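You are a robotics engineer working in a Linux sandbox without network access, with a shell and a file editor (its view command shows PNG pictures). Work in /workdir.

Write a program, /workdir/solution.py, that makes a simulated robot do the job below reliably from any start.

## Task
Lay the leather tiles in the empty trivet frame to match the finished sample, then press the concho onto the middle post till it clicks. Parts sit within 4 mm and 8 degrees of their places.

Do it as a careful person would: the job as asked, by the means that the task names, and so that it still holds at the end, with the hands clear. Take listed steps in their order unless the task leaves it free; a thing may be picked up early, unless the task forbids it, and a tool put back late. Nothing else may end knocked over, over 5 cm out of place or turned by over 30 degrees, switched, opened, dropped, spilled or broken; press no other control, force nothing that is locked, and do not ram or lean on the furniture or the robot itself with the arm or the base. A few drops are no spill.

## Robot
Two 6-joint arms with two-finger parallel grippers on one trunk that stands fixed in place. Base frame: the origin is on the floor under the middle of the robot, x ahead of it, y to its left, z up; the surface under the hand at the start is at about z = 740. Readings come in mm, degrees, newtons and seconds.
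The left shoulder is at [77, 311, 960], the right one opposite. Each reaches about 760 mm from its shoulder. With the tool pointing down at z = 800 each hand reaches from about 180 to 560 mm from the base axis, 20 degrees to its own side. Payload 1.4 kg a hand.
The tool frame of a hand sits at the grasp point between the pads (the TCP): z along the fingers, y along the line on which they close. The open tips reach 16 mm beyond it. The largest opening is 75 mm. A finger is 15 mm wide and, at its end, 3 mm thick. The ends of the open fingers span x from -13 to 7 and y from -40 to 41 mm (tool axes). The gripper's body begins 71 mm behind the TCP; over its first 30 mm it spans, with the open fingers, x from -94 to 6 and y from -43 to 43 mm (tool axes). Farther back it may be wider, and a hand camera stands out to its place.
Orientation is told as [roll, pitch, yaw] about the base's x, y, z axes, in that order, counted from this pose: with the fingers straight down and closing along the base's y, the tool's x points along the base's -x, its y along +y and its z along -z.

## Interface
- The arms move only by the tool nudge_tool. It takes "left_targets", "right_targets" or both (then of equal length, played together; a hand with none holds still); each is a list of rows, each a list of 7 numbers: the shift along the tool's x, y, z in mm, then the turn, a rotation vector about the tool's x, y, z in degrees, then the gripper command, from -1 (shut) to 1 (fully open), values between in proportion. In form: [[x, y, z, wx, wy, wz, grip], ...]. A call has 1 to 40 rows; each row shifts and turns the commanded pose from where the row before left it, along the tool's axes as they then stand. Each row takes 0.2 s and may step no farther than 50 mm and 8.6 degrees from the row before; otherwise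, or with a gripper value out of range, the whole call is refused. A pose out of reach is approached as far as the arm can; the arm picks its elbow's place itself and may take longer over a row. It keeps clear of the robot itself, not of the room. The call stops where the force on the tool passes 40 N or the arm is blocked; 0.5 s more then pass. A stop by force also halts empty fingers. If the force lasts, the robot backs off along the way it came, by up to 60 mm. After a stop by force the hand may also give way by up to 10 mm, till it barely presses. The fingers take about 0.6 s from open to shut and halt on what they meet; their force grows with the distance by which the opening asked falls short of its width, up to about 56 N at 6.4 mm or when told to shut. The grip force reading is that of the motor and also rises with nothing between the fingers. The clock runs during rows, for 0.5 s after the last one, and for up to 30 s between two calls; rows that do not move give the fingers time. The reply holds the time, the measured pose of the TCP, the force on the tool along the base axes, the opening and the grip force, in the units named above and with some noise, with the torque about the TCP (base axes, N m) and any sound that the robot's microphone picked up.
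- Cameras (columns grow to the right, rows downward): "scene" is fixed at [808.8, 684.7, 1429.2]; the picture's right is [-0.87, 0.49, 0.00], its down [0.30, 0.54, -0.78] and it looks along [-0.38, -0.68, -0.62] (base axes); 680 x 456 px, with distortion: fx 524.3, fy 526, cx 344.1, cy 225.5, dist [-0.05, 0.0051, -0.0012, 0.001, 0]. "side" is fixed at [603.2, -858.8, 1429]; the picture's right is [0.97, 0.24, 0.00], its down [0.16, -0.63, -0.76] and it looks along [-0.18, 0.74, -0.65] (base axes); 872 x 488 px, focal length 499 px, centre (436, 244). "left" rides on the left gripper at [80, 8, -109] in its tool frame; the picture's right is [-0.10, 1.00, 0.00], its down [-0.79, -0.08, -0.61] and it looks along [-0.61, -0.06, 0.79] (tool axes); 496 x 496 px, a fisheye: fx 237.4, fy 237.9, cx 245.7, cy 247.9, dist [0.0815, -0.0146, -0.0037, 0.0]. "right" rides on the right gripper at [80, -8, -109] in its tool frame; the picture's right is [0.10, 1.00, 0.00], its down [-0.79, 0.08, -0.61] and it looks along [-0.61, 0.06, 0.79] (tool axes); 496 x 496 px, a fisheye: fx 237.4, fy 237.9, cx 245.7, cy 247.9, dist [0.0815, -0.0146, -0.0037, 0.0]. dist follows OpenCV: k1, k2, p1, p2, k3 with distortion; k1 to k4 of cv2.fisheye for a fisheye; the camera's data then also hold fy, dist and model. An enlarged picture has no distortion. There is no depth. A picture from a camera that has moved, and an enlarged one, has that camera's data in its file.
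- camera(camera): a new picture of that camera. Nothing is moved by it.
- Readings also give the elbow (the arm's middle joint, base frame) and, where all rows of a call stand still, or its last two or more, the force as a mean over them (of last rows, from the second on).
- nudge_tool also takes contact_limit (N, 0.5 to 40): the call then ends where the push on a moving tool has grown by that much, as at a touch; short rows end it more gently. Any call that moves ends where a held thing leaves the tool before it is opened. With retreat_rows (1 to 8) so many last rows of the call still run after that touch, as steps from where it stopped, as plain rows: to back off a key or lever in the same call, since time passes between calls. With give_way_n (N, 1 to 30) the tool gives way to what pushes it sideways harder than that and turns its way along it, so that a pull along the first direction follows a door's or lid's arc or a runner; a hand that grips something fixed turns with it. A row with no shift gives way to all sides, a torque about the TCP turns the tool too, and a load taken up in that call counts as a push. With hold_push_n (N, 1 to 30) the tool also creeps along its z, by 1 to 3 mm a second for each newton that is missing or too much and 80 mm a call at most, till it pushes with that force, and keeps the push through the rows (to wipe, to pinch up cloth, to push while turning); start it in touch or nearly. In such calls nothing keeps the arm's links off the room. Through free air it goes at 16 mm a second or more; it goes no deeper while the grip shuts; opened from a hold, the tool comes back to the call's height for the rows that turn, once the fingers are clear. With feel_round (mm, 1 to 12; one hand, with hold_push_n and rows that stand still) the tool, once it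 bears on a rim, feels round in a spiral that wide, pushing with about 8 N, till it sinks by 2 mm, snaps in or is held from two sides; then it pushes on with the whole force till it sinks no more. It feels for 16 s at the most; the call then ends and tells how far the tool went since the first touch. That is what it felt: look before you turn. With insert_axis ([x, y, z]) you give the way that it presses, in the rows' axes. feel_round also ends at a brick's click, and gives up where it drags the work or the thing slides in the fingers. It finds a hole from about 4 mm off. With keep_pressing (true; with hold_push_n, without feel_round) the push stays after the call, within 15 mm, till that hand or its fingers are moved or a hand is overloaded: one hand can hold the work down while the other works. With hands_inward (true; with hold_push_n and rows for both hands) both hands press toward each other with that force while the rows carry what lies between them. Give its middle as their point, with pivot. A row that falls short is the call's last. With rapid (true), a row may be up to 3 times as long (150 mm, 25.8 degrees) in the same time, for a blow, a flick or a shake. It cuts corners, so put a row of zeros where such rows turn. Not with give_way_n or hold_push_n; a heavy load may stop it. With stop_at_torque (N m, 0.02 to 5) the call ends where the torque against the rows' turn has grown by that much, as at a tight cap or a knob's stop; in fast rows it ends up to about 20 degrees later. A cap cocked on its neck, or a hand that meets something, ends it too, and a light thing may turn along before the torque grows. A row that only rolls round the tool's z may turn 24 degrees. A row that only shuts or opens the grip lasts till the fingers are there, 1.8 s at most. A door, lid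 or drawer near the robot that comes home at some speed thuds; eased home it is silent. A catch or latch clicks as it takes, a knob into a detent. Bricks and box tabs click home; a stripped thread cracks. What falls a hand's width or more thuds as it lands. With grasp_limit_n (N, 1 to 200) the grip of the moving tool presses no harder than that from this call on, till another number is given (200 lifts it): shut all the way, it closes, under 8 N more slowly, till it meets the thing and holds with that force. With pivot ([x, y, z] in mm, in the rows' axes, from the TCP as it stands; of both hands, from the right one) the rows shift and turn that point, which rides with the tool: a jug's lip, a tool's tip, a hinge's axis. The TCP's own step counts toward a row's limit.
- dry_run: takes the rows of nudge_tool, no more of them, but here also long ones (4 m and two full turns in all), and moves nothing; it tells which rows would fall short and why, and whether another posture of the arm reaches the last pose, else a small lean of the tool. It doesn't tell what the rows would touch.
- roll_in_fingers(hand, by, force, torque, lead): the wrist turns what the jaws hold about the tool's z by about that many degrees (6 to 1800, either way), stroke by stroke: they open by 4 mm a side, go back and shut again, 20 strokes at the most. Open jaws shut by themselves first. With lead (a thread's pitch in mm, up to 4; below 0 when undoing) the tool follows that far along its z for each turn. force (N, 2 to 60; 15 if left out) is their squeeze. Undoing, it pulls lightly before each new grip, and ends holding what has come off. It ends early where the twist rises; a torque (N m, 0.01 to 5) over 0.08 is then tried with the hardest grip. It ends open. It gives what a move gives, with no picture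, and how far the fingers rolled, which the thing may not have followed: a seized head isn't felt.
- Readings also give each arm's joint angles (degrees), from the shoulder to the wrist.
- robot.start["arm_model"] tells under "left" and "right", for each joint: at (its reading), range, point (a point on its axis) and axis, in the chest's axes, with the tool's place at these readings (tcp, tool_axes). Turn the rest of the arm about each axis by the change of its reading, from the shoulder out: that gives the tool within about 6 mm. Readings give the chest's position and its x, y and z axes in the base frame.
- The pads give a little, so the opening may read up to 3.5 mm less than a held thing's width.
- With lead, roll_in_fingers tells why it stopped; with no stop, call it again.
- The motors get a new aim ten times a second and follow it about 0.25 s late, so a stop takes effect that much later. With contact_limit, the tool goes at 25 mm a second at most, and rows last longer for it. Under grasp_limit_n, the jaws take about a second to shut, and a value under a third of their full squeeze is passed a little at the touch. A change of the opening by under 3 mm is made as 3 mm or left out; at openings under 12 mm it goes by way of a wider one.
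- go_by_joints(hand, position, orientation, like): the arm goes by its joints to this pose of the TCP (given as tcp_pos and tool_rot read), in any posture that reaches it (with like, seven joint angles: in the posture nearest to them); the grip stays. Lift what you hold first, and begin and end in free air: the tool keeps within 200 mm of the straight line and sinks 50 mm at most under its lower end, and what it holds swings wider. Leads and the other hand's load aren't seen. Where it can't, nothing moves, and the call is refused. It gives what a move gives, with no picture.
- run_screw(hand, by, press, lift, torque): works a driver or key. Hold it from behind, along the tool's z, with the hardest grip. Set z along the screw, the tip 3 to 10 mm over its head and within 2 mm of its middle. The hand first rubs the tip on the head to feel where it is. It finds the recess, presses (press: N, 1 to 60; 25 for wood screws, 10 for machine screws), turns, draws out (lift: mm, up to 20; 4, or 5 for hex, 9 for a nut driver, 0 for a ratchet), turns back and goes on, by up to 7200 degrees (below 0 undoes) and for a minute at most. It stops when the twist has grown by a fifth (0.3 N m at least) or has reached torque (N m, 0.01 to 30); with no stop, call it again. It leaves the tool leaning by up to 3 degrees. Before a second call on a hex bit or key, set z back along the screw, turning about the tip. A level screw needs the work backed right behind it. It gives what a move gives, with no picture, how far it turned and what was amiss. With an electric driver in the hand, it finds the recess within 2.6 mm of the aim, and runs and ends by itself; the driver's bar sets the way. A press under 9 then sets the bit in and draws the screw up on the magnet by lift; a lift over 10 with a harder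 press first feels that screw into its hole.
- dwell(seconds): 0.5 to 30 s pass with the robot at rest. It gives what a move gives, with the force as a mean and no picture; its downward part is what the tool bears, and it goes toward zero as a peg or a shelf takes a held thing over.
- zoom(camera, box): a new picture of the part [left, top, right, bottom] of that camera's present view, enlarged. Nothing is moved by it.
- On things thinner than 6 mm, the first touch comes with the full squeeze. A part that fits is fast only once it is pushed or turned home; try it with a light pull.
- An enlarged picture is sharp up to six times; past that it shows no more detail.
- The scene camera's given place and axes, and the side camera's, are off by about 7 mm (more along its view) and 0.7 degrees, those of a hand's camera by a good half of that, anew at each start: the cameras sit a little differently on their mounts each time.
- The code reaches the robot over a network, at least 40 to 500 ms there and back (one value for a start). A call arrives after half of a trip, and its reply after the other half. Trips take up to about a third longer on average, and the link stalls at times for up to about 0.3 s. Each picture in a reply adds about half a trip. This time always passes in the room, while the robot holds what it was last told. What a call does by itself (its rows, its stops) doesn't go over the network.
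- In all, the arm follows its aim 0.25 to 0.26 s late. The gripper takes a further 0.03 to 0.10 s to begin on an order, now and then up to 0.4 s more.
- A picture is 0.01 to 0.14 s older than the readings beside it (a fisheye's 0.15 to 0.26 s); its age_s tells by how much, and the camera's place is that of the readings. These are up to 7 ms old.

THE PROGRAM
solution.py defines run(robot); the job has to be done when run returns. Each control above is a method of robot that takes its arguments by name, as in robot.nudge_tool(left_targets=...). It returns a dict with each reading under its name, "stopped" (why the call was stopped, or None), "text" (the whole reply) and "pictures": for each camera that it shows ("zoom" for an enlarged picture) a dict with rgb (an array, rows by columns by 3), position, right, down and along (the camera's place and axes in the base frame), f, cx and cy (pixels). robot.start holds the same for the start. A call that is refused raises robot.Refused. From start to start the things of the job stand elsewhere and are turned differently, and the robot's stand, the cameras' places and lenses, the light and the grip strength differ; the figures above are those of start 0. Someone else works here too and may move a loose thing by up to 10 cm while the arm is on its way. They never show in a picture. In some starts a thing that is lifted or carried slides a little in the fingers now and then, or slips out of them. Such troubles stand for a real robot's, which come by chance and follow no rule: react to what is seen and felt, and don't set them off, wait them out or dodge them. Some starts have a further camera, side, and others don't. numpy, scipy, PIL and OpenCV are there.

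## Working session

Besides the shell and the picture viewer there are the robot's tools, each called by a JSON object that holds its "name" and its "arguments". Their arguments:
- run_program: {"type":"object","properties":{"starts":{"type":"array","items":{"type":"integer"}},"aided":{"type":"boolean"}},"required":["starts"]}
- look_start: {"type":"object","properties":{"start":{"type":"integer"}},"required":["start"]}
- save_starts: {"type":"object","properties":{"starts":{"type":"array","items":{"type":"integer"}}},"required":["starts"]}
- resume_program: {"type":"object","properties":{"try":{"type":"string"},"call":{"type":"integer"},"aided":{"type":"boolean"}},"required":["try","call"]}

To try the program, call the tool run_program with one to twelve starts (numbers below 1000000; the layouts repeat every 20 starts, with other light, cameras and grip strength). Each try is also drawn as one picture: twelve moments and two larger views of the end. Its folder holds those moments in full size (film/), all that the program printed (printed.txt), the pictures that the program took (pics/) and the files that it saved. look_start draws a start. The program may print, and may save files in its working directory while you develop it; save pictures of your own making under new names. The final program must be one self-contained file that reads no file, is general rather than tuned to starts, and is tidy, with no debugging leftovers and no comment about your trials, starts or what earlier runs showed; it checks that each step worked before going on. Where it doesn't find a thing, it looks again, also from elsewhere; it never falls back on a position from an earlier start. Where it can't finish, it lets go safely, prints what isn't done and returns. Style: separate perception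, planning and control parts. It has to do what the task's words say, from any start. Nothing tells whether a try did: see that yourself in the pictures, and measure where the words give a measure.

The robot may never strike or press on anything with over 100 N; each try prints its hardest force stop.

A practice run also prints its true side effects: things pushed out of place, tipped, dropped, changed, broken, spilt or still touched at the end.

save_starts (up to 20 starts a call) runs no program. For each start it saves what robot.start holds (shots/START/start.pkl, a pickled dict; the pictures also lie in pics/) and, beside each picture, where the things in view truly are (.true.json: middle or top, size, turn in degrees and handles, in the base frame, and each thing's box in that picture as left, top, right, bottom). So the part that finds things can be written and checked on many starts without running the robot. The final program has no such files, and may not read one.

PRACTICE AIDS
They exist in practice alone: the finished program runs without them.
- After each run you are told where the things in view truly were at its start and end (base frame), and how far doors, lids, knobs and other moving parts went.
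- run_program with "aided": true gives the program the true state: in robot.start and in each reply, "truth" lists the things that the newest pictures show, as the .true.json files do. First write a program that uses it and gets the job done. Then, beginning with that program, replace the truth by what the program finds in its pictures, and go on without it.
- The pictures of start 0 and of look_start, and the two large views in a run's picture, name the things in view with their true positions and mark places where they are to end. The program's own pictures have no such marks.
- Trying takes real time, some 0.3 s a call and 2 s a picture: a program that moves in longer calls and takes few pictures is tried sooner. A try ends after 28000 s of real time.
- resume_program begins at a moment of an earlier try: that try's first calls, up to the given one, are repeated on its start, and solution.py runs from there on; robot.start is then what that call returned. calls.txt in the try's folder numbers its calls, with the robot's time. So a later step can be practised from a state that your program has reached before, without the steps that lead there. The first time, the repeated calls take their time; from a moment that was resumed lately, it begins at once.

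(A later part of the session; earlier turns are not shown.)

View /workdir/runs/003_start0/film.png

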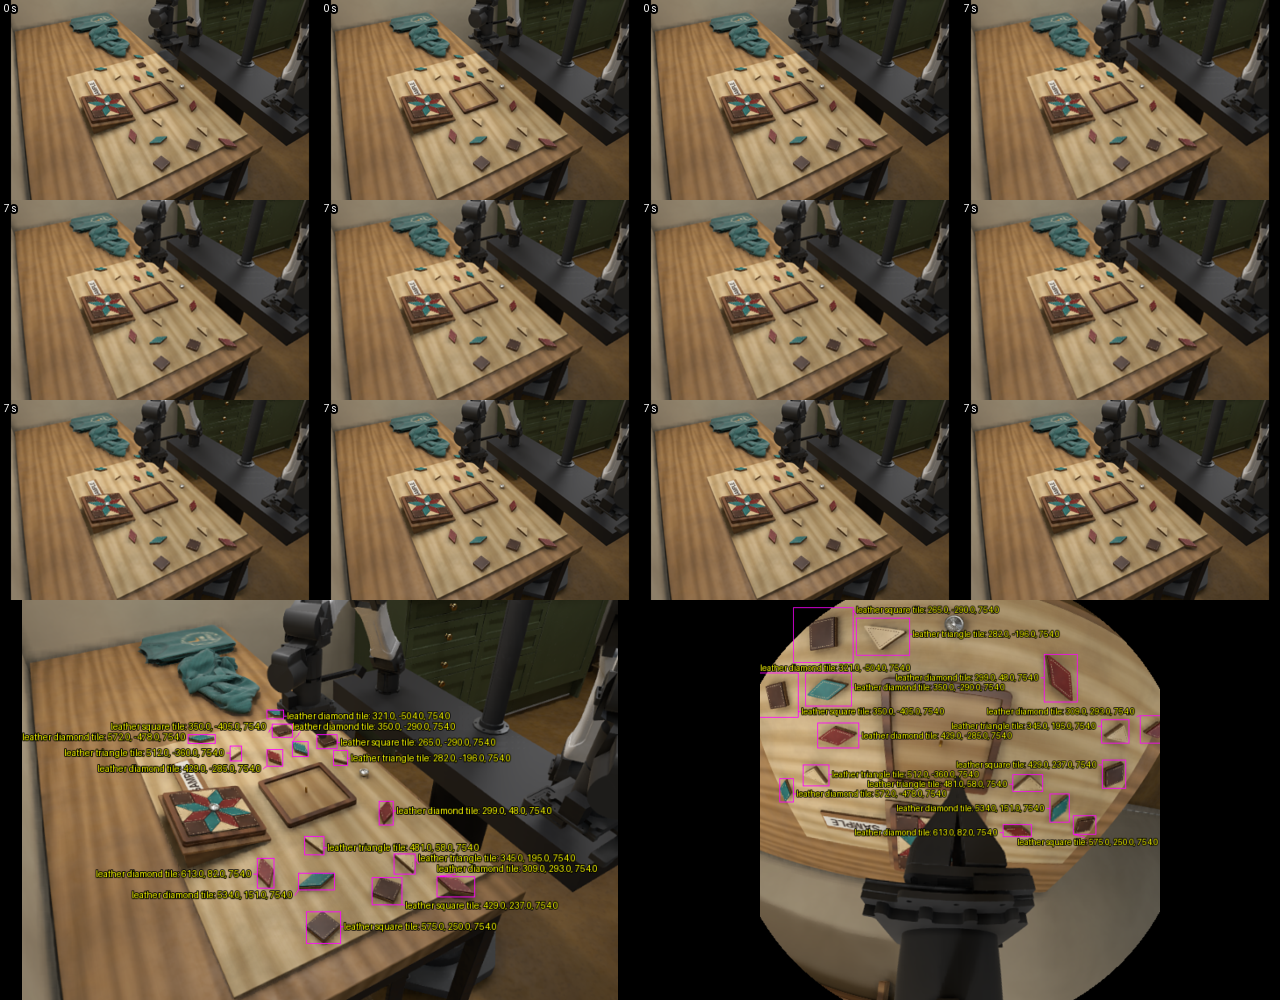

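```bash
cd /workdir; mkdir -p dev; cat > dev/base.py <<'EOF'
import numpy as np, cv2, math, time
from scipy.spatial.transform import Rotation as Rot
DOWN = np.diag([-1.0, 1.0, -1.0])
def rot_from_reading(rpy):
    return Rot.from_euler('xyz', rpy, degrees=True).as_matrix() @ DOWN
def pose(R, p):
    T = np.eye(4); T[:3,:3]=R; T[:3,3]=p; return T
def inv(T):
    return pose(T[:3,:3].T, -T[:3,:3].T@T[:3,3])
def rz(deg):
    return Rot.from_euler('z',deg,degrees=True).as_matrix()
def down_pose(p,yaw): return pose(rz(yaw)@DOWN,p)
def tcp(r,h): return pose(rot_from_reading(r[h+'_tool_rot']), r[h+'_tcp_pos'])
def rows_between(A,B,grip,step=45,turn=8.0):
    D=inv(A)@B; rv=Rot.from_matrix(D[:3,:3]).as_rotvec()
    n=max(1,int(np.ceil(np.linalg.norm(D[:3,3])/step)),int(np.ceil(np.degrees(np.linalg.norm(rv))/turn)))
    rows=[]
    for i in range(n):
        Ri=Rot.from_rotvec(rv*i/n).as_matrix()
        rows.append([*map(float,Ri.T@D[:3,3]/n),*map(float,np.degrees(rv)/n),grip])
    return rows
class Hand:
    def __init__(s,robot,name):
        s.robot=robot; s.name=name; s.cmd=tcp(robot.start,name); s.grip=1.0; s.last=robot.start
    def go(s,T,grip=None,extra=0,step=45,**kw):
        if grip is not None: s.grip=grip
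        rows=rows_between(s.cmd,T,s.grip,step)+[[0,0,0,0,0,0,s.grip]]*extra
        for i in range(0,len(rows),40):
            r=s.robot.nudge_tool(**{s.name+'_targets':rows[i:i+40]},**kw)
        s.cmd=T.copy(); s.last=r
        return r
    def now(s): return tcp(s.last,s.name)
EOF
cat > dev/exp1.py <<'EOF'
import pickle,os
def run(robot):
    print(os.getcwd(), os.path.exists('/workdir/dev'))
    log=[]
    R=Hand(robot,'right'); L=Hand(robot,'left')
    def shot(cam,box=None,tag=''):
        r=robot.camera(camera=cam) if box is None else robot.zoom(camera=cam,box=box)
        p=list(r['pictures'].values())[0]
        log.append(dict(tag=tag,cam=cam,box=box,pic=p,R={k:v for k,v in R.last.items() if k not in('pictures','truth')},L={k:v for k,v in L.last.items() if k not in('pictures','truth')}))
    def proj(cam,P):
        c=robot.start['pictures'][cam]; d=np.array(P)-c['position']
        return c['cx']+c['f']*d@c['right']/(d@c['along']), c['cy']+c['f']*d@c['down']/(d@c['along'])
    def zat(cam,P,w,h,tag):
        u,v=proj(cam,P); shot(cam,[int(u-w),int(v-h),int(u+w),int(v+h)],tag)
    R.go(down_pose([400,-280,830],0)); print(R.last['text'])
    zat('side',[420,-280,860],75,45,'fing yaw0')
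    zat('side',[400,-280,830],36,22,'fing yaw0 close')
    shot('right',None,'open')
    shot('right',[130,150,370,300],'open')
    R.go(down_pose([400,-280,830],90)); print(R.last['text'])
    zat('side',[400,-260,860],75,45,'fing yaw90')
    zat('side',[400,-280,830],36,22,'fing yaw90 close')
    R.go(down_pose([400,-280,830],90),grip=-0.1,extra=4)
    zat('side',[400,-280,830],36,22,'fing yaw90 close')
    shot('right',[170,170,320,280],'half')
    R.go(down_pose([400,-280,830],90),grip=-1,extra=4)
    zat('side',[400,-280,830],36,22,'fing yaw90 close')
    shot('right',[205,190,285,270],'closed')
    for (p,yaw) in (([420,-70,830],0),([420,-70,830],60),([420,-70,830],-45),([400,-70,790],0),([480,-70,860],0),([560,-90,880],0),([280,-85,800],0)):
        R.go(down_pose(p,yaw),grip=1,extra=2); print(p,yaw,R.last['right_tcp_pos'],R.last['right_tool_rot'],R.last['right_joint angles'],R.last['right_contact_force'],R.last['stopped'])
        shot('right',None,f'{p} {yaw}')
        shot('right',[120,80,380,340],f'{p} {yaw}')
    shot('right',[205,160,285,240],'concho')
    pickle.dump(log,open('log.pkl','wb'))
EOF
cat dev/base.py dev/exp1.py > solution.py
```

```text
(no output)
```

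{"name": "run_program", "arguments": {"starts": [0], "aided": true}}

```text
start 0: the program ran to its end; ended at 32 s after 36 calls; force stops 0; side effects: none; picture: runs/004_start0/film.png
truly, at the start (base frame, mm): leather diamond tile middle [299.0, 48.0, 754.0], turned -132.0 degrees; leather diamond tile middle [350.0, -290.0, 754.0], turned -82.0 degrees; leather diamond tile middle [429.0, -285.0, 754.0], turned -84.0 degrees; leather diamond tile middle [534.0, 151.0, 754.0], turned -3.0 degrees; leather diamond tile middle [309.0, 293.0, 754.0], turned -63.0 degrees; leather diamond tile middle [572.0, -478.0, 754.0], turned 152.0 degrees; leather diamond tile middle [613.0, 82.0, 754.0], turned 78.0 degrees; leather diamond tile middle [321.0, -504.0, 754.0], turned -59.0 degrees; leather triangle tile middle [345.0, 195.0, 754.0], turned 6.0 degrees; leather triangle tile middle [481.0, 58.0, 754.0], turned 14.0 degrees; leather triangle tile middle [282.0, -196.0, 754.0], turned 170.0 degrees; leather triangle tile middle [512.0, -360.0, 754.0], turned -19.0 degrees; leather square tile middle [575.0, 250.0, 754.0], turned -27.0 degrees; leather square tile middle [429.0, 237.0, 754.0], turned 80.0 degrees; leather square tile middle [265.0, -290.0, 754.0], turned -45.0 degrees; leather square tile middle [350.0, -405.0, 754.0], turned -44.0 degrees
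truly, at the end (base frame, mm): leather diamond tile middle [299.0, 48.0, 754.0], turned -132.0 degrees; leather diamond tile middle [350.0, -290.0, 754.0], turned -82.0 degrees; leather diamond tile middle [429.0, -285.0, 754.0], turned -84.0 degrees; leather diamond tile middle [534.0, 151.0, 754.0], turned -3.0 degrees; leather diamond tile middle [309.0, 293.0, 754.0], turned -63.0 degrees; leather diamond tile middle [572.0, -478.0, 754.0], turned 152.0 degrees; leather diamond tile middle [613.0, 82.0, 754.0], turned 78.0 degrees; leather diamond tile middle [321.0, -504.0, 754.0], turned -59.0 degrees; leather triangle tile middle [345.0, 195.0, 754.0], turned 6.0 degrees; leather triangle tile middle [481.0, 58.0, 754.0], turned 14.0 degrees; leather triangle tile middle [282.0, -196.0, 754.0], turned 170.0 degrees; leather triangle tile middle [512.0, -360.0, 754.0], turned -19.0 degrees; leather square tile middle [575.0, 250.0, 754.0], turned -27.0 degrees; leather square tile middle [429.0, 237.0, 754.0], turned 80.0 degrees; leather square tile middle [265.0, -290.0, 754.0], turned -45.0 degrees; leather square tile middle [350.0, -405.0, 754.0], turned -44.0 degrees
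/workdir/runs/004_start0 True
clock: 1.8
left_tcp_pos: [254.7, 464.3, 994.8]
left_tool_rot: [0.5, 0.1, 0.1]
left_contact_force: [0.2, -0.5, 0.1]
left_ft_torque: [0.01, 0.01, 0.02]
left_gripper_width: 74.9
left_finger_force: 0.0
left_joint angles: [-34.2, 3.7, 0.0, 97.5, 78.6, 90.5, -34.2]
left_elbow: [89.9, 321.1, 1223.0]
right_tcp_pos: [399.1, -282.8, 828.6]
right_tool_rot: [-0.2, 0.0, 0.0]
right_contact_force: [-0.9, 0.4, 0.9]
right_ft_torque: [-0.02, -0.01, 0.0]
right_gripper_width: 74.9
right_finger_force: 0.1
right_joint angles: [2.7, 31.8, 0.0, 99.1, 49.0, 90.2, 2.6]
right_elbow: [219.1, -293.0, 1184.1]
right joints allow a turn about the tool's z of: [120.0, -120.0]
chest position: [0.0, 0.1, 960.1]
chest axes: [[1.0, 0.0, 0.0], [0.0, 1.0, 0.0], [0.0, 0.0, 1.0]]
clock: 5.9
left_tcp_pos: [254.7, 464.3, 994.8]
left_tool_rot: [0.5, 0.1, 0.1]
left_contact_force: [0.0, 0.2, -0.5]
left_ft_torque: [-0.01, 0.0, 0.02]
left_gripper_width: 74.9
left_finger_force: 0.0
left_joint angles: [-34.2, 3.7, 0.0, 97.5, 78.6, 90.5, -34.2]
left_elbow: [89.9, 321.1, 1223.0]
right_tcp_pos: [400.3, -280.1, 828.8]
right_tool_rot: [0.3, -0.1, 89.5]
right_contact_force: [0.6, 0.6, -0.7]
right_ft_torque: [-0.02, 0.0, 0.0]
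right_gripper_width: 74.9
right_finger_force: 0.0
right_joint angles: [10.6, 25.0, 0.0, 109.8, 45.5, 89.9, -78.9]
right_elbow: [189.2, -275.9, 1199.0]
right joints allow a turn about the tool's z of: [210.0, -30.0]
chest position: [0.0, 0.1, 960.1]
chest axes: [[1.0, 0.0, 0.0], [0.0, 1.0, 0.0], [0.0, 0.0, 1.0]]
[420, -70, 830] 0 [419.8, -68.9, 831.0] [0.0, 0.0, 0.3] [29.8, 49.4, 0.0, 68.2, 62.4, 90.0, 29.5] [0.3, -0.3, 0.5] None
[420, -70, 830] 60 [420.2, -70.3, 829.8] [0.1, 0.2, 59.7] [35.0, 50.0, 0.0, 67.4, 62.8, 90.0, -24.7] [1.7, 0.5, 1.2] None
[420, -70, 830] -45 [419.8, -69.5, 829.3] [-0.4, 0.2, -44.9] [27.0, 43.6, 0.0, 79.1, 57.7, 89.9, 71.9] [-1.1, -0.1, 0.9] None
[400, -70, 790] 0 [400.9, -69.4, 789.9] [0.2, 0.0, -0.2] [30.8, 48.7, 0.0, 79.3, 51.8, 89.8, 31.1] [-0.5, 0.2, 0.2] None
[480, -70, 860] 0 [478.8, -70.9, 858.1] [0.1, 0.1, -0.2] [26.3, 71.6, 0.0, 19.5, 89.0, 89.9, 26.4] [0.9, 0.6, 0.0] None
[560, -90, 880] 0 [478.4, -71.1, 857.6] [0.0, 0.2, -0.2] [26.3, 71.6, 0.0, 19.6, 89.0, 89.9, 26.4] [0.6, 0.2, 0.5] None
[280, -85, 800] 0 [201.1, -65.8, 778.1] [0.3, 0.3, 0.2] [51.5, 23.6, 0.0, 127.0, 29.4, 89.5, 51.3] [0.6, 1.0, 0.1] None
```

```bash
cd /workdir; ls runs/004_start0 runs/004_start0/pics | grep -v json; head -3 runs/004_start0/printed.txt
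```

```text
runs/004_start0:
calls.txt
film
film.png
log.pkl
pics
printed.txt
solution.py

runs/004_start0/pics:
000_left.png
000_right.png
000_scene.png
000_side.png
002_zoom.png
003_zoom.png
004_right.png
005_zoom.png
008_zoom.png
009_zoom.png
011_zoom.png
012_zoom.png
014_zoom.png
015_zoom.png
018_right.png
019_zoom.png
022_right.png
023_zoom.png
025_right.png
026_zoom.png
029_right.png
030_zoom.png
032_right.png
033_zoom.png
035_right.png
036_zoom.png
039_right.png
040_zoom.png
041_zoom.png
/workdir/runs/004_start0 True
clock: 1.8
left_tcp_pos: [254.7, 464.3, 994.8]
```

```bash
cd /workdir; cat > dev/mont.py <<'EOF'
import sys,cv2,numpy as np
out=sys.argv[1]; nc=int(sys.argv[2]); w=int(sys.argv[3]); fs=sys.argv[4:]
ims=[cv2.imread(f) for f in fs]
ims=[cv2.resize(i,(w,int(i.shape[0]*w/i.shape[1])),interpolation=cv2.INTER_AREA if i.shape[1]>w else cv2.INTER_CUBIC) for i in ims]
h=max(i.shape[0] for i in ims)
ims=[np.pad(i,((0,h-i.shape[0]),(0,0),(0,0))) for i in ims]
for i,f in zip(ims,fs): cv2.putText(i,f.split('/')[-1][:-4],(4,14),0,0.45,(0,255,255),1)
while len(ims)%nc: ims.append(np.zeros_like(ims[0]))
cv2.imwrite(out,np.vstack([np.hstack(ims[k:k+nc]) for k in range(0,len(ims),nc)]))
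EOF
P=runs/004_start0/pics; python3 dev/mont.py tmp/a.png 2 800 $P/002_zoom.png $P/003_zoom.png $P/008_zoom.png $P/009_zoom.png $P/011_zoom.png $P/014_zoom.png;  python3 dev/mont.py tmp/b.png 3 496 $P/004_right.png $P/005_zoom.png $P/012_zoom.png $P/015_zoom.png $P/018_right.png $P/019_zoom.png $P/023_zoom.png $P/029_right.png $P/030_zoom.png
```

```text
(no output)
```

View /workdir/tmp/a.png

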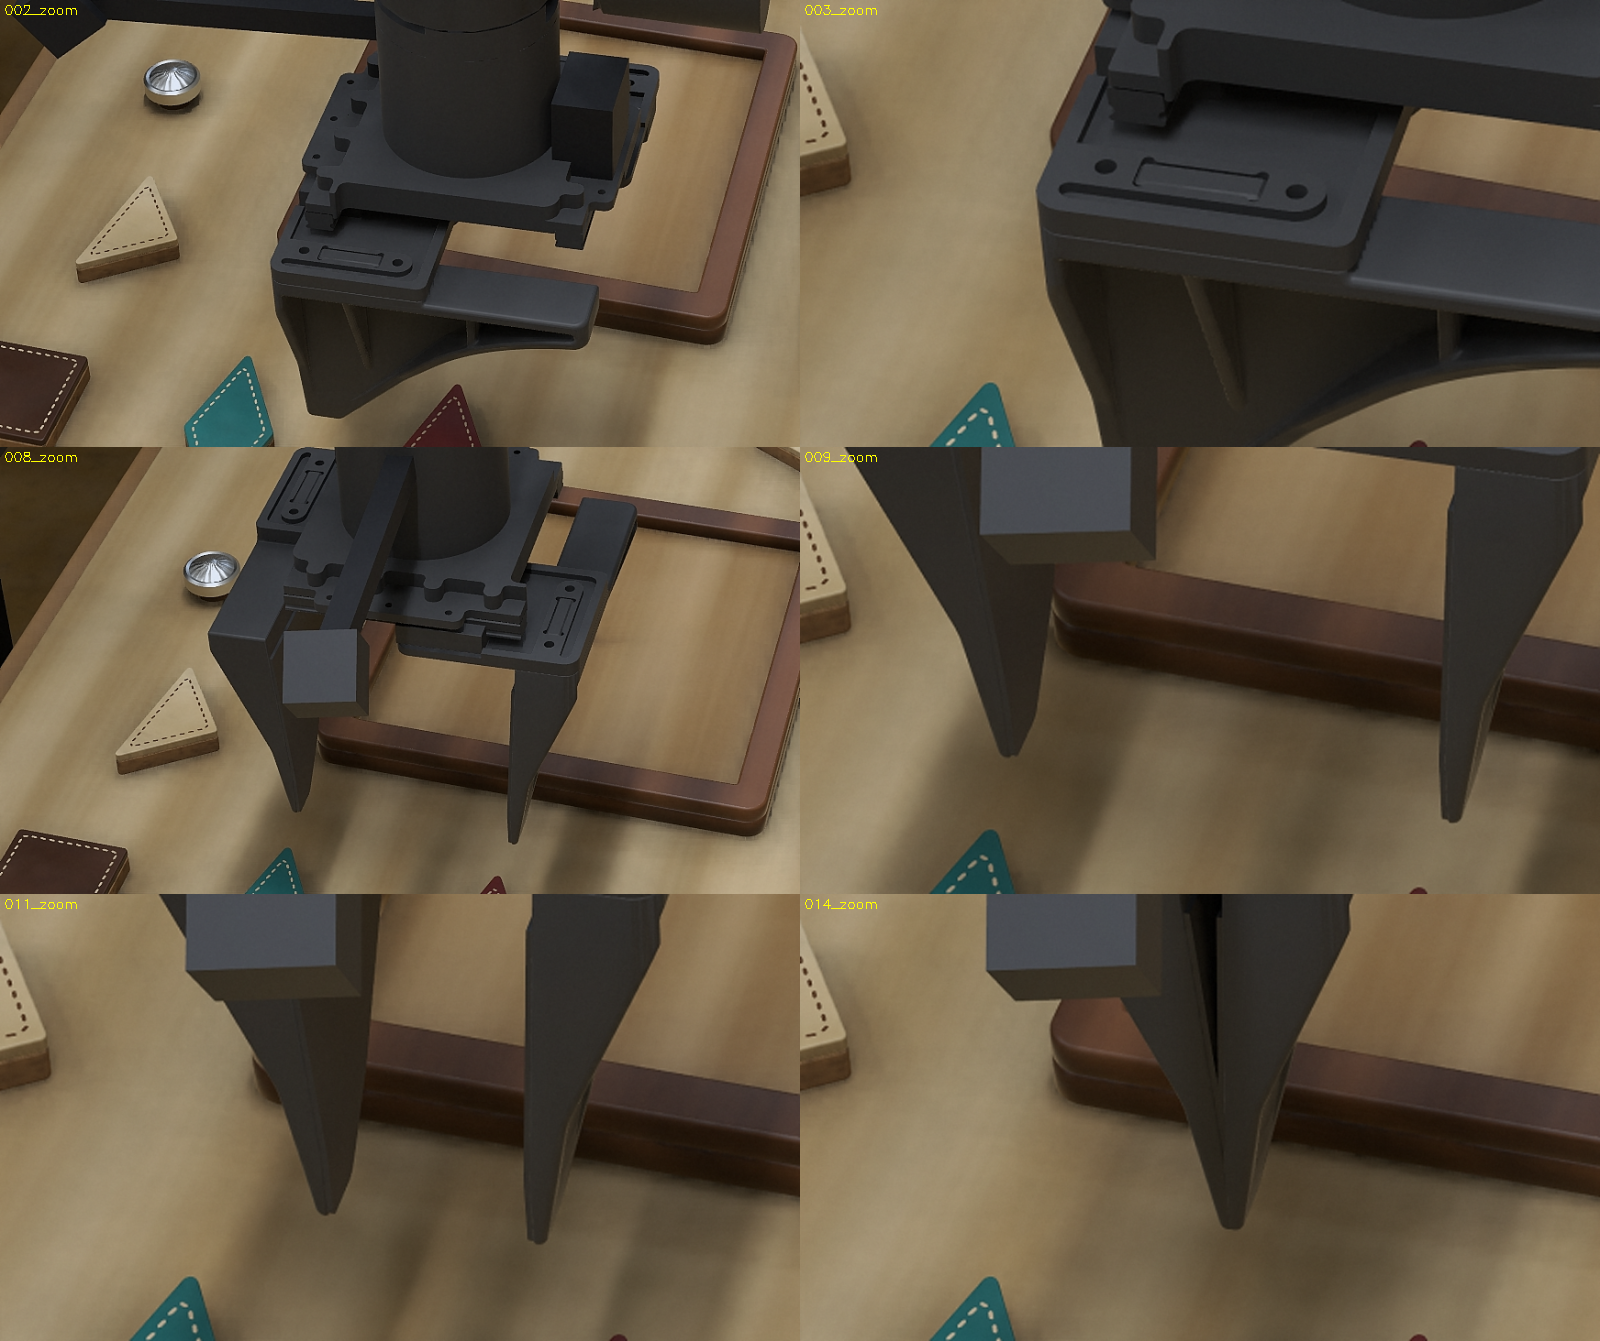

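View /workdir/tmp/b.png

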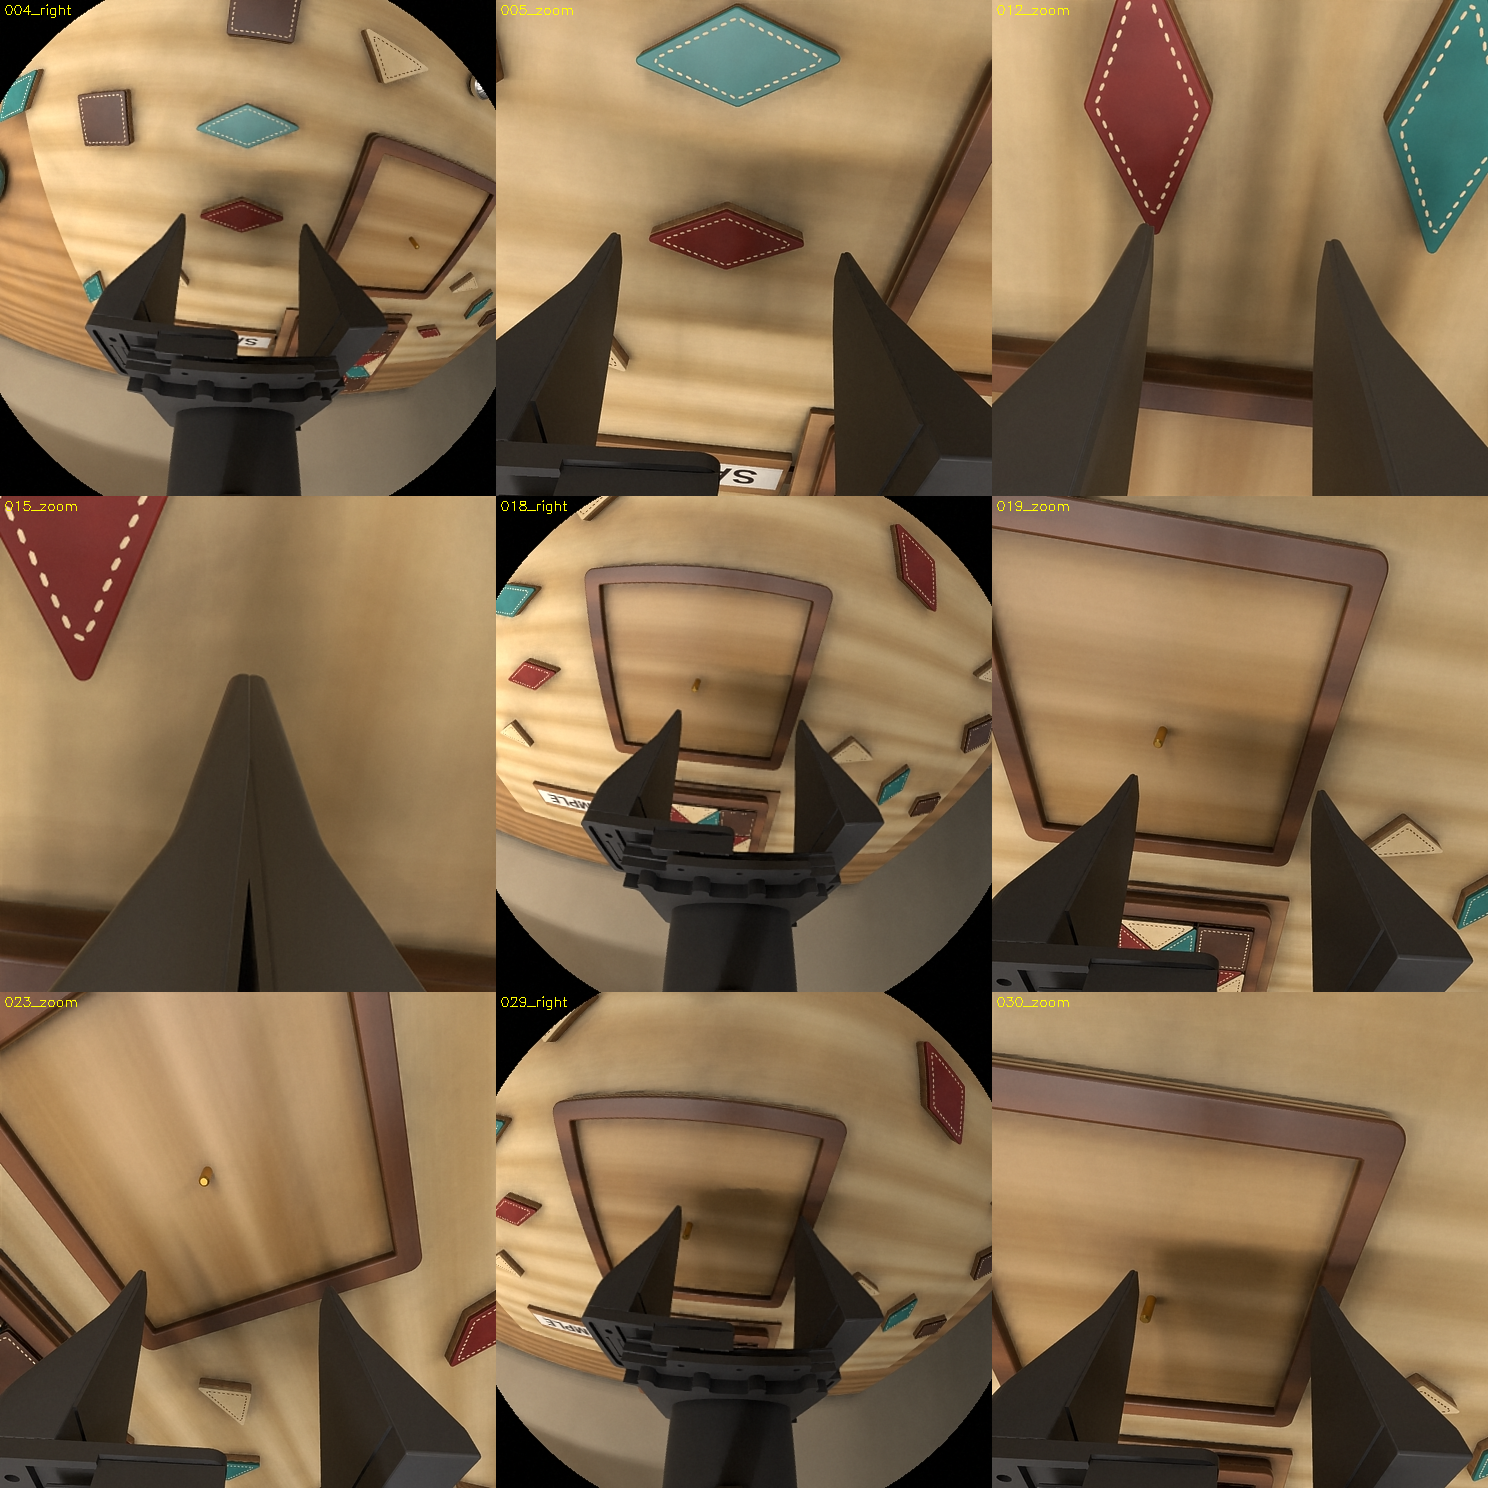

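```bash
cd /workdir; cat > dev/kin.py <<'EOF'
import numpy as np, pickle, sys
sys.path.insert(0,'/workdir/dev')
from base import *
J=[0,1,3,4,5,6]
class Kin:
    def __init__(s,start,h):
        m=start['arm_model'][h]
        C=np.array(start['chest axes']).T; c=np.array(start['chest position'])
        s.at=np.array(m['at'])[J]; s.lo,s.hi=np.array(m['range'])[J].T
        s.pt=np.array(m['point'])[J]@C.T+c; ax=np.array(m['axis'])[J]@C.T; s.ax=ax/np.linalg.norm(ax,axis=1)[:,None]
        U,_,V=np.linalg.svd(C@np.array(m['tool_axes']).T)
        s.T0=pose(U@V,C@np.array(m['tcp'])+c)
    def fk(s,q,jac=False):
        R=np.eye(3);p=np.zeros(3);A=[];P=[]
        for a,pt,d in zip(s.ax,s.pt,np.radians(q-s.at)):
            A.append(R@a);P.append(R@pt+p)
            Ri=cv2.Rodrigues(a*d)[0]
            p=p+R@(pt-Ri@pt);R=R@Ri
        T=pose(R,p)@s.T0
        if not jac: return T
        A=np.array(A);P=np.array(P)
        return T,np.vstack([np.cross(A,T[:3,3]-P).T*np.pi/180,A.T])
    def ik(s,T,q,margin=2,it=40):
        q=np.array(q,float)
        W=np.array([1,1,1,3,3,3.])
        for _ in range(it):
            F,Jm=s.fk(q,True)
            e=np.r_[T[:3,3]-F[:3,3],np.degrees(cv2.Rodrigues(T[:3,:3]@F[:3,:3].T)[0].ravel())]
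            if np.abs(e).max()<1e-3: break
            Jw=Jm*W[:,None]
            dq=np.linalg.solve(Jw.T@Jw+0.01*np.eye(6),Jw.T@(e*W))
            dq*=min(1,25/np.abs(dq).max())
            q=np.clip(q+dq,s.lo+margin,s.hi-margin)
        return q,np.abs(e).max()
if __name__=='__main__':
    st=pickle.load(open('shots/0/start.pkl','rb'))
    log=pickle.load(open('runs/004_start0/log.pkl','rb'))
    K=Kin(st,'right')
    for l in log[::2]:
        q=np.array(l['R']['right_joint angles'])[J]
        D=inv(tcp(l['R'],'right'))@K.fk(q)
        print(q,D[:3,3].round(2),np.degrees(cv2.Rodrigues(D[:3,:3])[0].ravel()).round(2))
    for z in (770,790,810,830,860):
      for yaw in (0,45,90,110):
        rs=[]
        for r in range(100,700,5):
            q,e=K.ik(down_pose([60+r,-300,z],yaw),[0,40,80,50,90,-yaw])
            if e<.1: rs.append(r)
        print(z,yaw,min(rs),max(rs),K.ik(down_pose([60+max(rs),-300,z],yaw),[0,40,80,50,90,-yaw])[0].round())
    for tilt in (5,10,15,20,30):
        rs=[]
        for r in range(100,800,5):
            T=pose(Rot.from_euler('y',-tilt,degrees=True).as_matrix()@DOWN,[60+r,-300,800])
            q,e=K.ik(T,[0,40,80,50,90,0])
            if e<.1: rs.append(r)
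        print('tilt',tilt,min(rs),max(rs))
    for s in range(20):
        st=pickle.load(open(f'shots/{s}/start.pkl','rb'))
        o=[]
        for h in ('left','right'):
            c=st['pictures'][h]; Tc=pose(np.array([c['right'],c['down'],c['along']]).T,c['position'])
            M=inv(tcp(st,h))@Tc
            o.append((M[:3,3].round(1),M[:3,2].round(3),c['f'],c['cx'],c['cy'],c['dist'][:2]))
        print(s,*o[0],'|',*o[1], st['pictures']['scene']['position'])
EOF
python3 dev/kin.py
```

```text
[ 2.7 31.8 99.1 49.  90.2  2.6] [-0.53  0.32 -0.44] [-0.01 -0.12 -0.1 ]
[ 2.7 31.8 99.1 49.  90.2  2.6] [-0.53  0.32 -0.44] [-0.01 -0.12 -0.1 ]
[ 10.6  25.  109.8  45.5  89.9 -78.9] [-0.22  0.09 -0.17] [-0.01  0.05  0.  ]
[ 10.7  24.8 110.   45.3  90.1 -79.2] [0.26 0.09 0.02] [0.02 0.01 0.  ]
[ 10.7  24.8 110.   45.3  90.1 -79.2] [0.16 0.19 0.02] [-0.08  0.01  0.  ]
[29.8 49.4 68.2 62.4 90.  29.5] [-0.04  0.07 -0.29] [-0.01 -0.01  0.  ]
[ 35.   50.   67.4  62.8  90.  -24.7] [ 0.07  0.15 -0.38] [ 0.02 -0.03  0.  ]
[27.  43.6 79.1 57.7 89.9 71.9] [ 0.19  0.2  -0.01] [-0.06  0.02  0.  ]
[30.8 48.7 79.3 51.8 89.8 31.1] [-0.63  0.26 -0.55] [-0.08 -0.07  0.1 ]
[26.3 71.6 19.5 89.  89.9 26.4] [ 0.13  0.09 -0.46] [ 0.05  0.03 -0.1 ]
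[26.3 71.6 19.6 89.  89.9 26.4] [ 0.02  0.14 -0.61] [-0.01  0.02 -0.1 ]
[ 51.5  23.6 127.   29.4  89.5  51.3] [0.62 0.06 0.08] [-0.02  0.09  0.  ]
[ 51.5  23.6 127.   29.4  89.5  51.3] [0.62 0.06 0.08] [-0.02  0.09  0.  ]
770 0 100 490 [-0. 84. 14. 82. 90. -0.]
770 45 100 500 [  3.  80.  24.  77.  90. -42.]
770 90 100 530 [  5.  79.  24.  76.  90. -85.]
770 110 110 545 [   4.   79.   25.   76.   90. -106.]
790 0 100 485 [-0. 77. 25. 78. 90. -0.]
790 45 100 495 [  3.  75.  29.  76.  90. -42.]
790 90 100 530 [  5.  82.  14.  84.  90. -85.]
790 110 100 545 [   4.   81.   16.   83.   90. -106.]
810 0 100 480 [-0. 73. 29. 79. 90. -0.]
810 45 100 495 [  3.  76.  22.  82.  90. -42.]
810 90 100 525 [  5.  75.  23.  82.  90. -85.]
810 110 100 540 [   4.   75.   24.   81.   90. -106.]
830 0 100 475 [-0. 70. 30. 80. 90. -0.]
830 45 100 490 [  3.  72.  25.  83.  90. -42.]
830 90 100 520 [  5.  72.  25.  83.  90. -85.]
830 110 100 535 [   5.   72.   26.   82.   90. -105.]
860 0 100 470 [-0. 68. 26. 86. 90. -0.]
860 45 100 480 [  3.  67.  29.  84.  90. -42.]
860 90 100 510 [  5.  66.  30.  84.  90. -85.]
860 110 100 525 [   5.   66.   30.   84.   90. -105.]
tilt 5 100 505
tilt 10 100 525
tilt 15 100 545
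tilt 20 110 570
tilt 30 165 610
0 [  80.1    8.1 -108.5] [-0.609 -0.059  0.791] 237.4 245.7 247.9 [ 0.0815 -0.0146] | [  80.6   -7.3 -108.7] [-0.609  0.06   0.791] 237.4 245.7 247.9 [ 0.0815 -0.0146] [ 808.8  684.7 1429.2]
1 [  79.8    7.6 -108.5] [-0.608 -0.06   0.792] 237.4 245.7 247.9 [ 0.0815 -0.0146] | [  80.2   -7.2 -108.7] [-0.608  0.06   0.791] 237.4 245.7 247.9 [ 0.0815 -0.0146] [ 689.4  905.7 1785.4]
2 [  80.3    7.7 -108.2] [-0.61 -0.06  0.79] 237.4 245.7 247.9 [ 0.0815 -0.0146] | [  79.5   -7.5 -108.2] [-0.61   0.061  0.79 ] 237.4 245.7 247.9 [ 0.0815 -0.0146] [ 701.5 -712.3 1566.3]
3 [  80.     8.1 -108.4] [-0.607 -0.061  0.792] 237.4 245.7 247.9 [ 0.0815 -0.0146] | [  80.9   -7.7 -108.2] [-0.608  0.059  0.791] 237.4 245.7 247.9 [ 0.0815 -0.0146] [ 678.5 -772.4 1894.9]
4 [  80.3    7.9 -108.6] [-0.609 -0.058  0.791] 237.4 245.7 247.9 [ 0.0815 -0.0146] | [  79.3   -8.4 -108.3] [-0.609  0.059  0.791] 237.4 245.7 247.9 [ 0.0815 -0.0146] [ 345.  -887.2 1366.4]
5 [  80.     7.9 -108.6] [-0.61  -0.061  0.79 ] 237.4 245.7 247.9 [ 0.0815 -0.0146] | [  80.5   -7.9 -108.6] [-0.61   0.059  0.79 ] 237.4 245.7 247.9 [ 0.0815 -0.0146] [  831.7 -1090.9  1646. ]
6 [  79.9    7.5 -108.7] [-0.61  -0.058  0.79 ] 237.4 245.7 247.9 [ 0.0815 -0.0146] | [  79.9   -6.9 -108.5] [-0.61   0.061  0.79 ] 237.4 245.7 247.9 [ 0.0815 -0.0146] [ 888.9  413.3 1601.2]
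7 [  80.1    8.2 -108.5] [-0.608 -0.059  0.791] 237.4 245.7 247.9 [ 0.0815 -0.0146] | [  80.4   -8.5 -108.1] [-0.608  0.061  0.791] 237.4 245.7 247.9 [ 0.0815 -0.0146] [ 798.2 -588.  1591.5]
8 [  80.1    7.9 -108.4] [-0.609 -0.059  0.791] 237.4 245.7 247.9 [ 0.0815 -0.0146] | [  81.1   -8.1 -108.1] [-0.609  0.059  0.791] 237.4 245.7 247.9 [ 0.0815 -0.0146] [ 688.2  654.4 1535.4]
9 [  79.9    7.6 -108.7] [-0.609 -0.059  0.791] 237.4 245.7 247.9 [ 0.0815 -0.0146] | [  80.5   -7.7 -108.7] [-0.608  0.06   0.791] 237.4 245.7 247.9 [ 0.0815 -0.0146] [ 756.   506.5 1595.3]
10 [  80.3    8.1 -108.9] [-0.608 -0.059  0.792] 237.4 245.7 247.9 [ 0.0815 -0.0146] | [  80.5   -8.5 -108.7] [-0.609  0.06   0.791] 237.4 245.7 247.9 [ 0.0815 -0.0146] [ 714.9  926.8 1563.9]
11 [  80.1    7.3 -108.8] [-0.61  -0.059  0.79 ] 237.4 245.7 247.9 [ 0.0815 -0.0146] | [  80.3   -7.1 -108.2] [-0.61  0.06  0.79] 237.4 245.7 247.9 [ 0.0815 -0.0146] [ 802.7  630.5 1943.3]
12 [  80.1    7.7 -108.6] [-0.609 -0.059  0.791] 237.4 245.7 247.9 [ 0.0815 -0.0146] | [  79.3   -7.6 -108.2] [-0.61   0.059  0.79 ] 237.4 245.7 247.9 [ 0.0815 -0.0146] [ 756.5 -659.4 1365.1]
13 [  80.2    8.1 -108. ] [-0.609 -0.061  0.791] 237.4 245.7 247.9 [ 0.0815 -0.0146] | [  79.2   -7.5 -108.2] [-0.608  0.061  0.792] 237.4 245.7 247.9 [ 0.0815 -0.0146] [ 675.3 -992.5 1641.4]
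14 [  80.5    8.  -108.2] [-0.61  -0.059  0.79 ] 237.4 245.7 247.9 [ 0.0815 -0.0146] | [  80.    -8.5 -108.7] [-0.609  0.06   0.791] 237.4 245.7 247.9 [ 0.0815 -0.0146] [ 776.7 1078.4 1571.4]
15 [  79.9    7.9 -108.5] [-0.609 -0.06   0.791] 237.4 245.7 247.9 [ 0.0815 -0.0146] | [  81.    -7.2 -108.3] [-0.61  0.06  0.79] 237.4 245.7 247.9 [ 0.0815 -0.0146] [ 846.7 -862.2 1723.8]
16 [  79.9    7.6 -108.6] [-0.61  -0.059  0.79 ] 237.4 245.7 247.9 [ 0.0815 -0.0146] | [  80.7   -6.8 -108.1] [-0.609  0.061  0.791] 237.4 245.7 247.9 [ 0.0815 -0.0146] [ 436.2 -881.  1411.2]
17 [  80.5    7.8 -108.5] [-0.61 -0.06  0.79] 237.4 245.7 247.9 [ 0.0815 -0.0146] | [  79.3   -8.4 -108.3] [-0.61  0.06  0.79] 237.4 245.7 247.9 [ 0.0815 -0.0146] [ 845.1  461.9 1570.4]
18 [  81.     8.4 -108. ] [-0.609 -0.059  0.791] 237.4 245.7 247.9 [ 0.0815 -0.0146] | [  79.6   -8.4 -108.8] [-0.609  0.06   0.791] 237.4 245.7 247.9 [ 0.0815 -0.0146] [  773.7 -1067.5  1545.1]
19 [  80.1    8.1 -108.3] [-0.61 -0.06  0.79] 237.4 245.7 247.9 [ 0.0815 -0.0146] | [  80.7   -8.7 -108.3] [-0.61   0.061  0.79 ] 237.4 245.7 247.9 [ 0.0815 -0.0146] [  767.5 -1132.3  1560.6]
```

```bash
cd /workdir; cat > dev/cam.py <<'EOF'
import numpy as np, cv2, sys, pickle, json, glob
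sys.path.insert(0,'/workdir/dev')
from base import *
class View:
    def __init__(s,p):
        s.rgb=np.asarray(p['rgb']); s.f=p['f']; s.fy=p.get('fy',p['f']); s.cx=p['cx']; s.cy=p['cy']
        s.model=p.get('model'); s.dist=p.get('dist')
        U,_,V=np.linalg.svd(np.array([p['right'],p['down'],p['along']]).T)
        s.T=pose(U@V,p['position'])
    def pix(s,P):
        P=np.asarray(P,float); x,y,z=P[...,0],P[...,1],P[...,2]
        if s.model=='fisheye':
            r=np.hypot(x,y)+1e-9; t=np.arctan2(r,z); k=s.dist; t2=t*t
            g=t*(1+t2*(k[0]+t2*(k[1]+t2*(k[2]+t2*k[3]))))/r; a,b=x*g,y*g
        else:
            z=np.maximum(z,1e-3); a,b=x/z,y/z
            if s.model=='radial':
                k1,k2,p1,p2,k3=s.dist; r2=a*a+b*b; g=1+r2*(k1+r2*(k2+r2*k3))
                a,b=a*g+2*p1*a*b+p2*(r2+2*a*a),b*g+p1*(r2+2*b*b)+2*p2*a*b
        return np.stack([s.cx+s.f*a,s.cy+s.fy*b],-1)
    def proj(s,P,T=None):
        T=s.T if T is None else T
        return s.pix((np.asarray(P)-T[:3,3])@T[:3,:3])
    def rect(s,x0,x1,y0,y1,z,res,T=None):
        X,Y=np.meshgrid(np.arange(x0,x1,res),np.arange(y0,y1,res),indexing='ij')
        uv=s.proj(np.stack([X,Y,np.full_like(X,z,dtype=float)],-1).astype(float),T).astype(np.float32)
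        return cv2.remap(s.rgb,uv[...,0],uv[...,1],cv2.INTER_CUBIC)
def truth(s):
    th={}
    for f in glob.glob(f'/workdir/shots/{s}/pics/*.true.json'):
        for t in json.load(open(f))['things']: th[tuple(t['centre'])]=t
    return list(th.values())
def save(fn,rgb): cv2.imwrite(fn,np.ascontiguousarray(rgb[...,::-1]))
EOF
cat > tmp/r.py <<'EOF'
import sys; sys.path.insert(0,'dev')
from cam import *
ims=[]
for s in range(20):
    st=pickle.load(open(f'shots/{s}/start.pkl','rb'))
    v=View(st['pictures']['scene'])
    im=v.rect(150,750,-580,580,760,2.0).copy()
    for t in truth(s):
        cv2.circle(im,(int((t['centre'][1]+580)/2),int((t['centre'][0]-150)/2)),2,(255,0,255),-1)
    for y in (-300,300): cv2.circle(im,(int((y+580)/2),int((60-150)/2)),245,(0,0,255),1)
    for x in (300,400,500): cv2.line(im,(240,(x-150)//2),(340,(x-150)//2),(255,255,255),1)
    cv2.line(im,(290,0),(290,300),(255,255,255),1)
    cv2.putText(im,str(s),(5,20),0,0.7,(255,255,0),2)
    ims.append(im)
ims.append(ims[0]*0)
save('tmp/a.png',np.vstack([np.hstack(ims[k:k+3]) for k in range(0,12,3)]))
save('tmp/b.png',np.vstack([np.hstack(ims[k:k+3]) for k in range(12,21,3)]))
EOF
python3 tmp/r.py
```

```text
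(no output)
```

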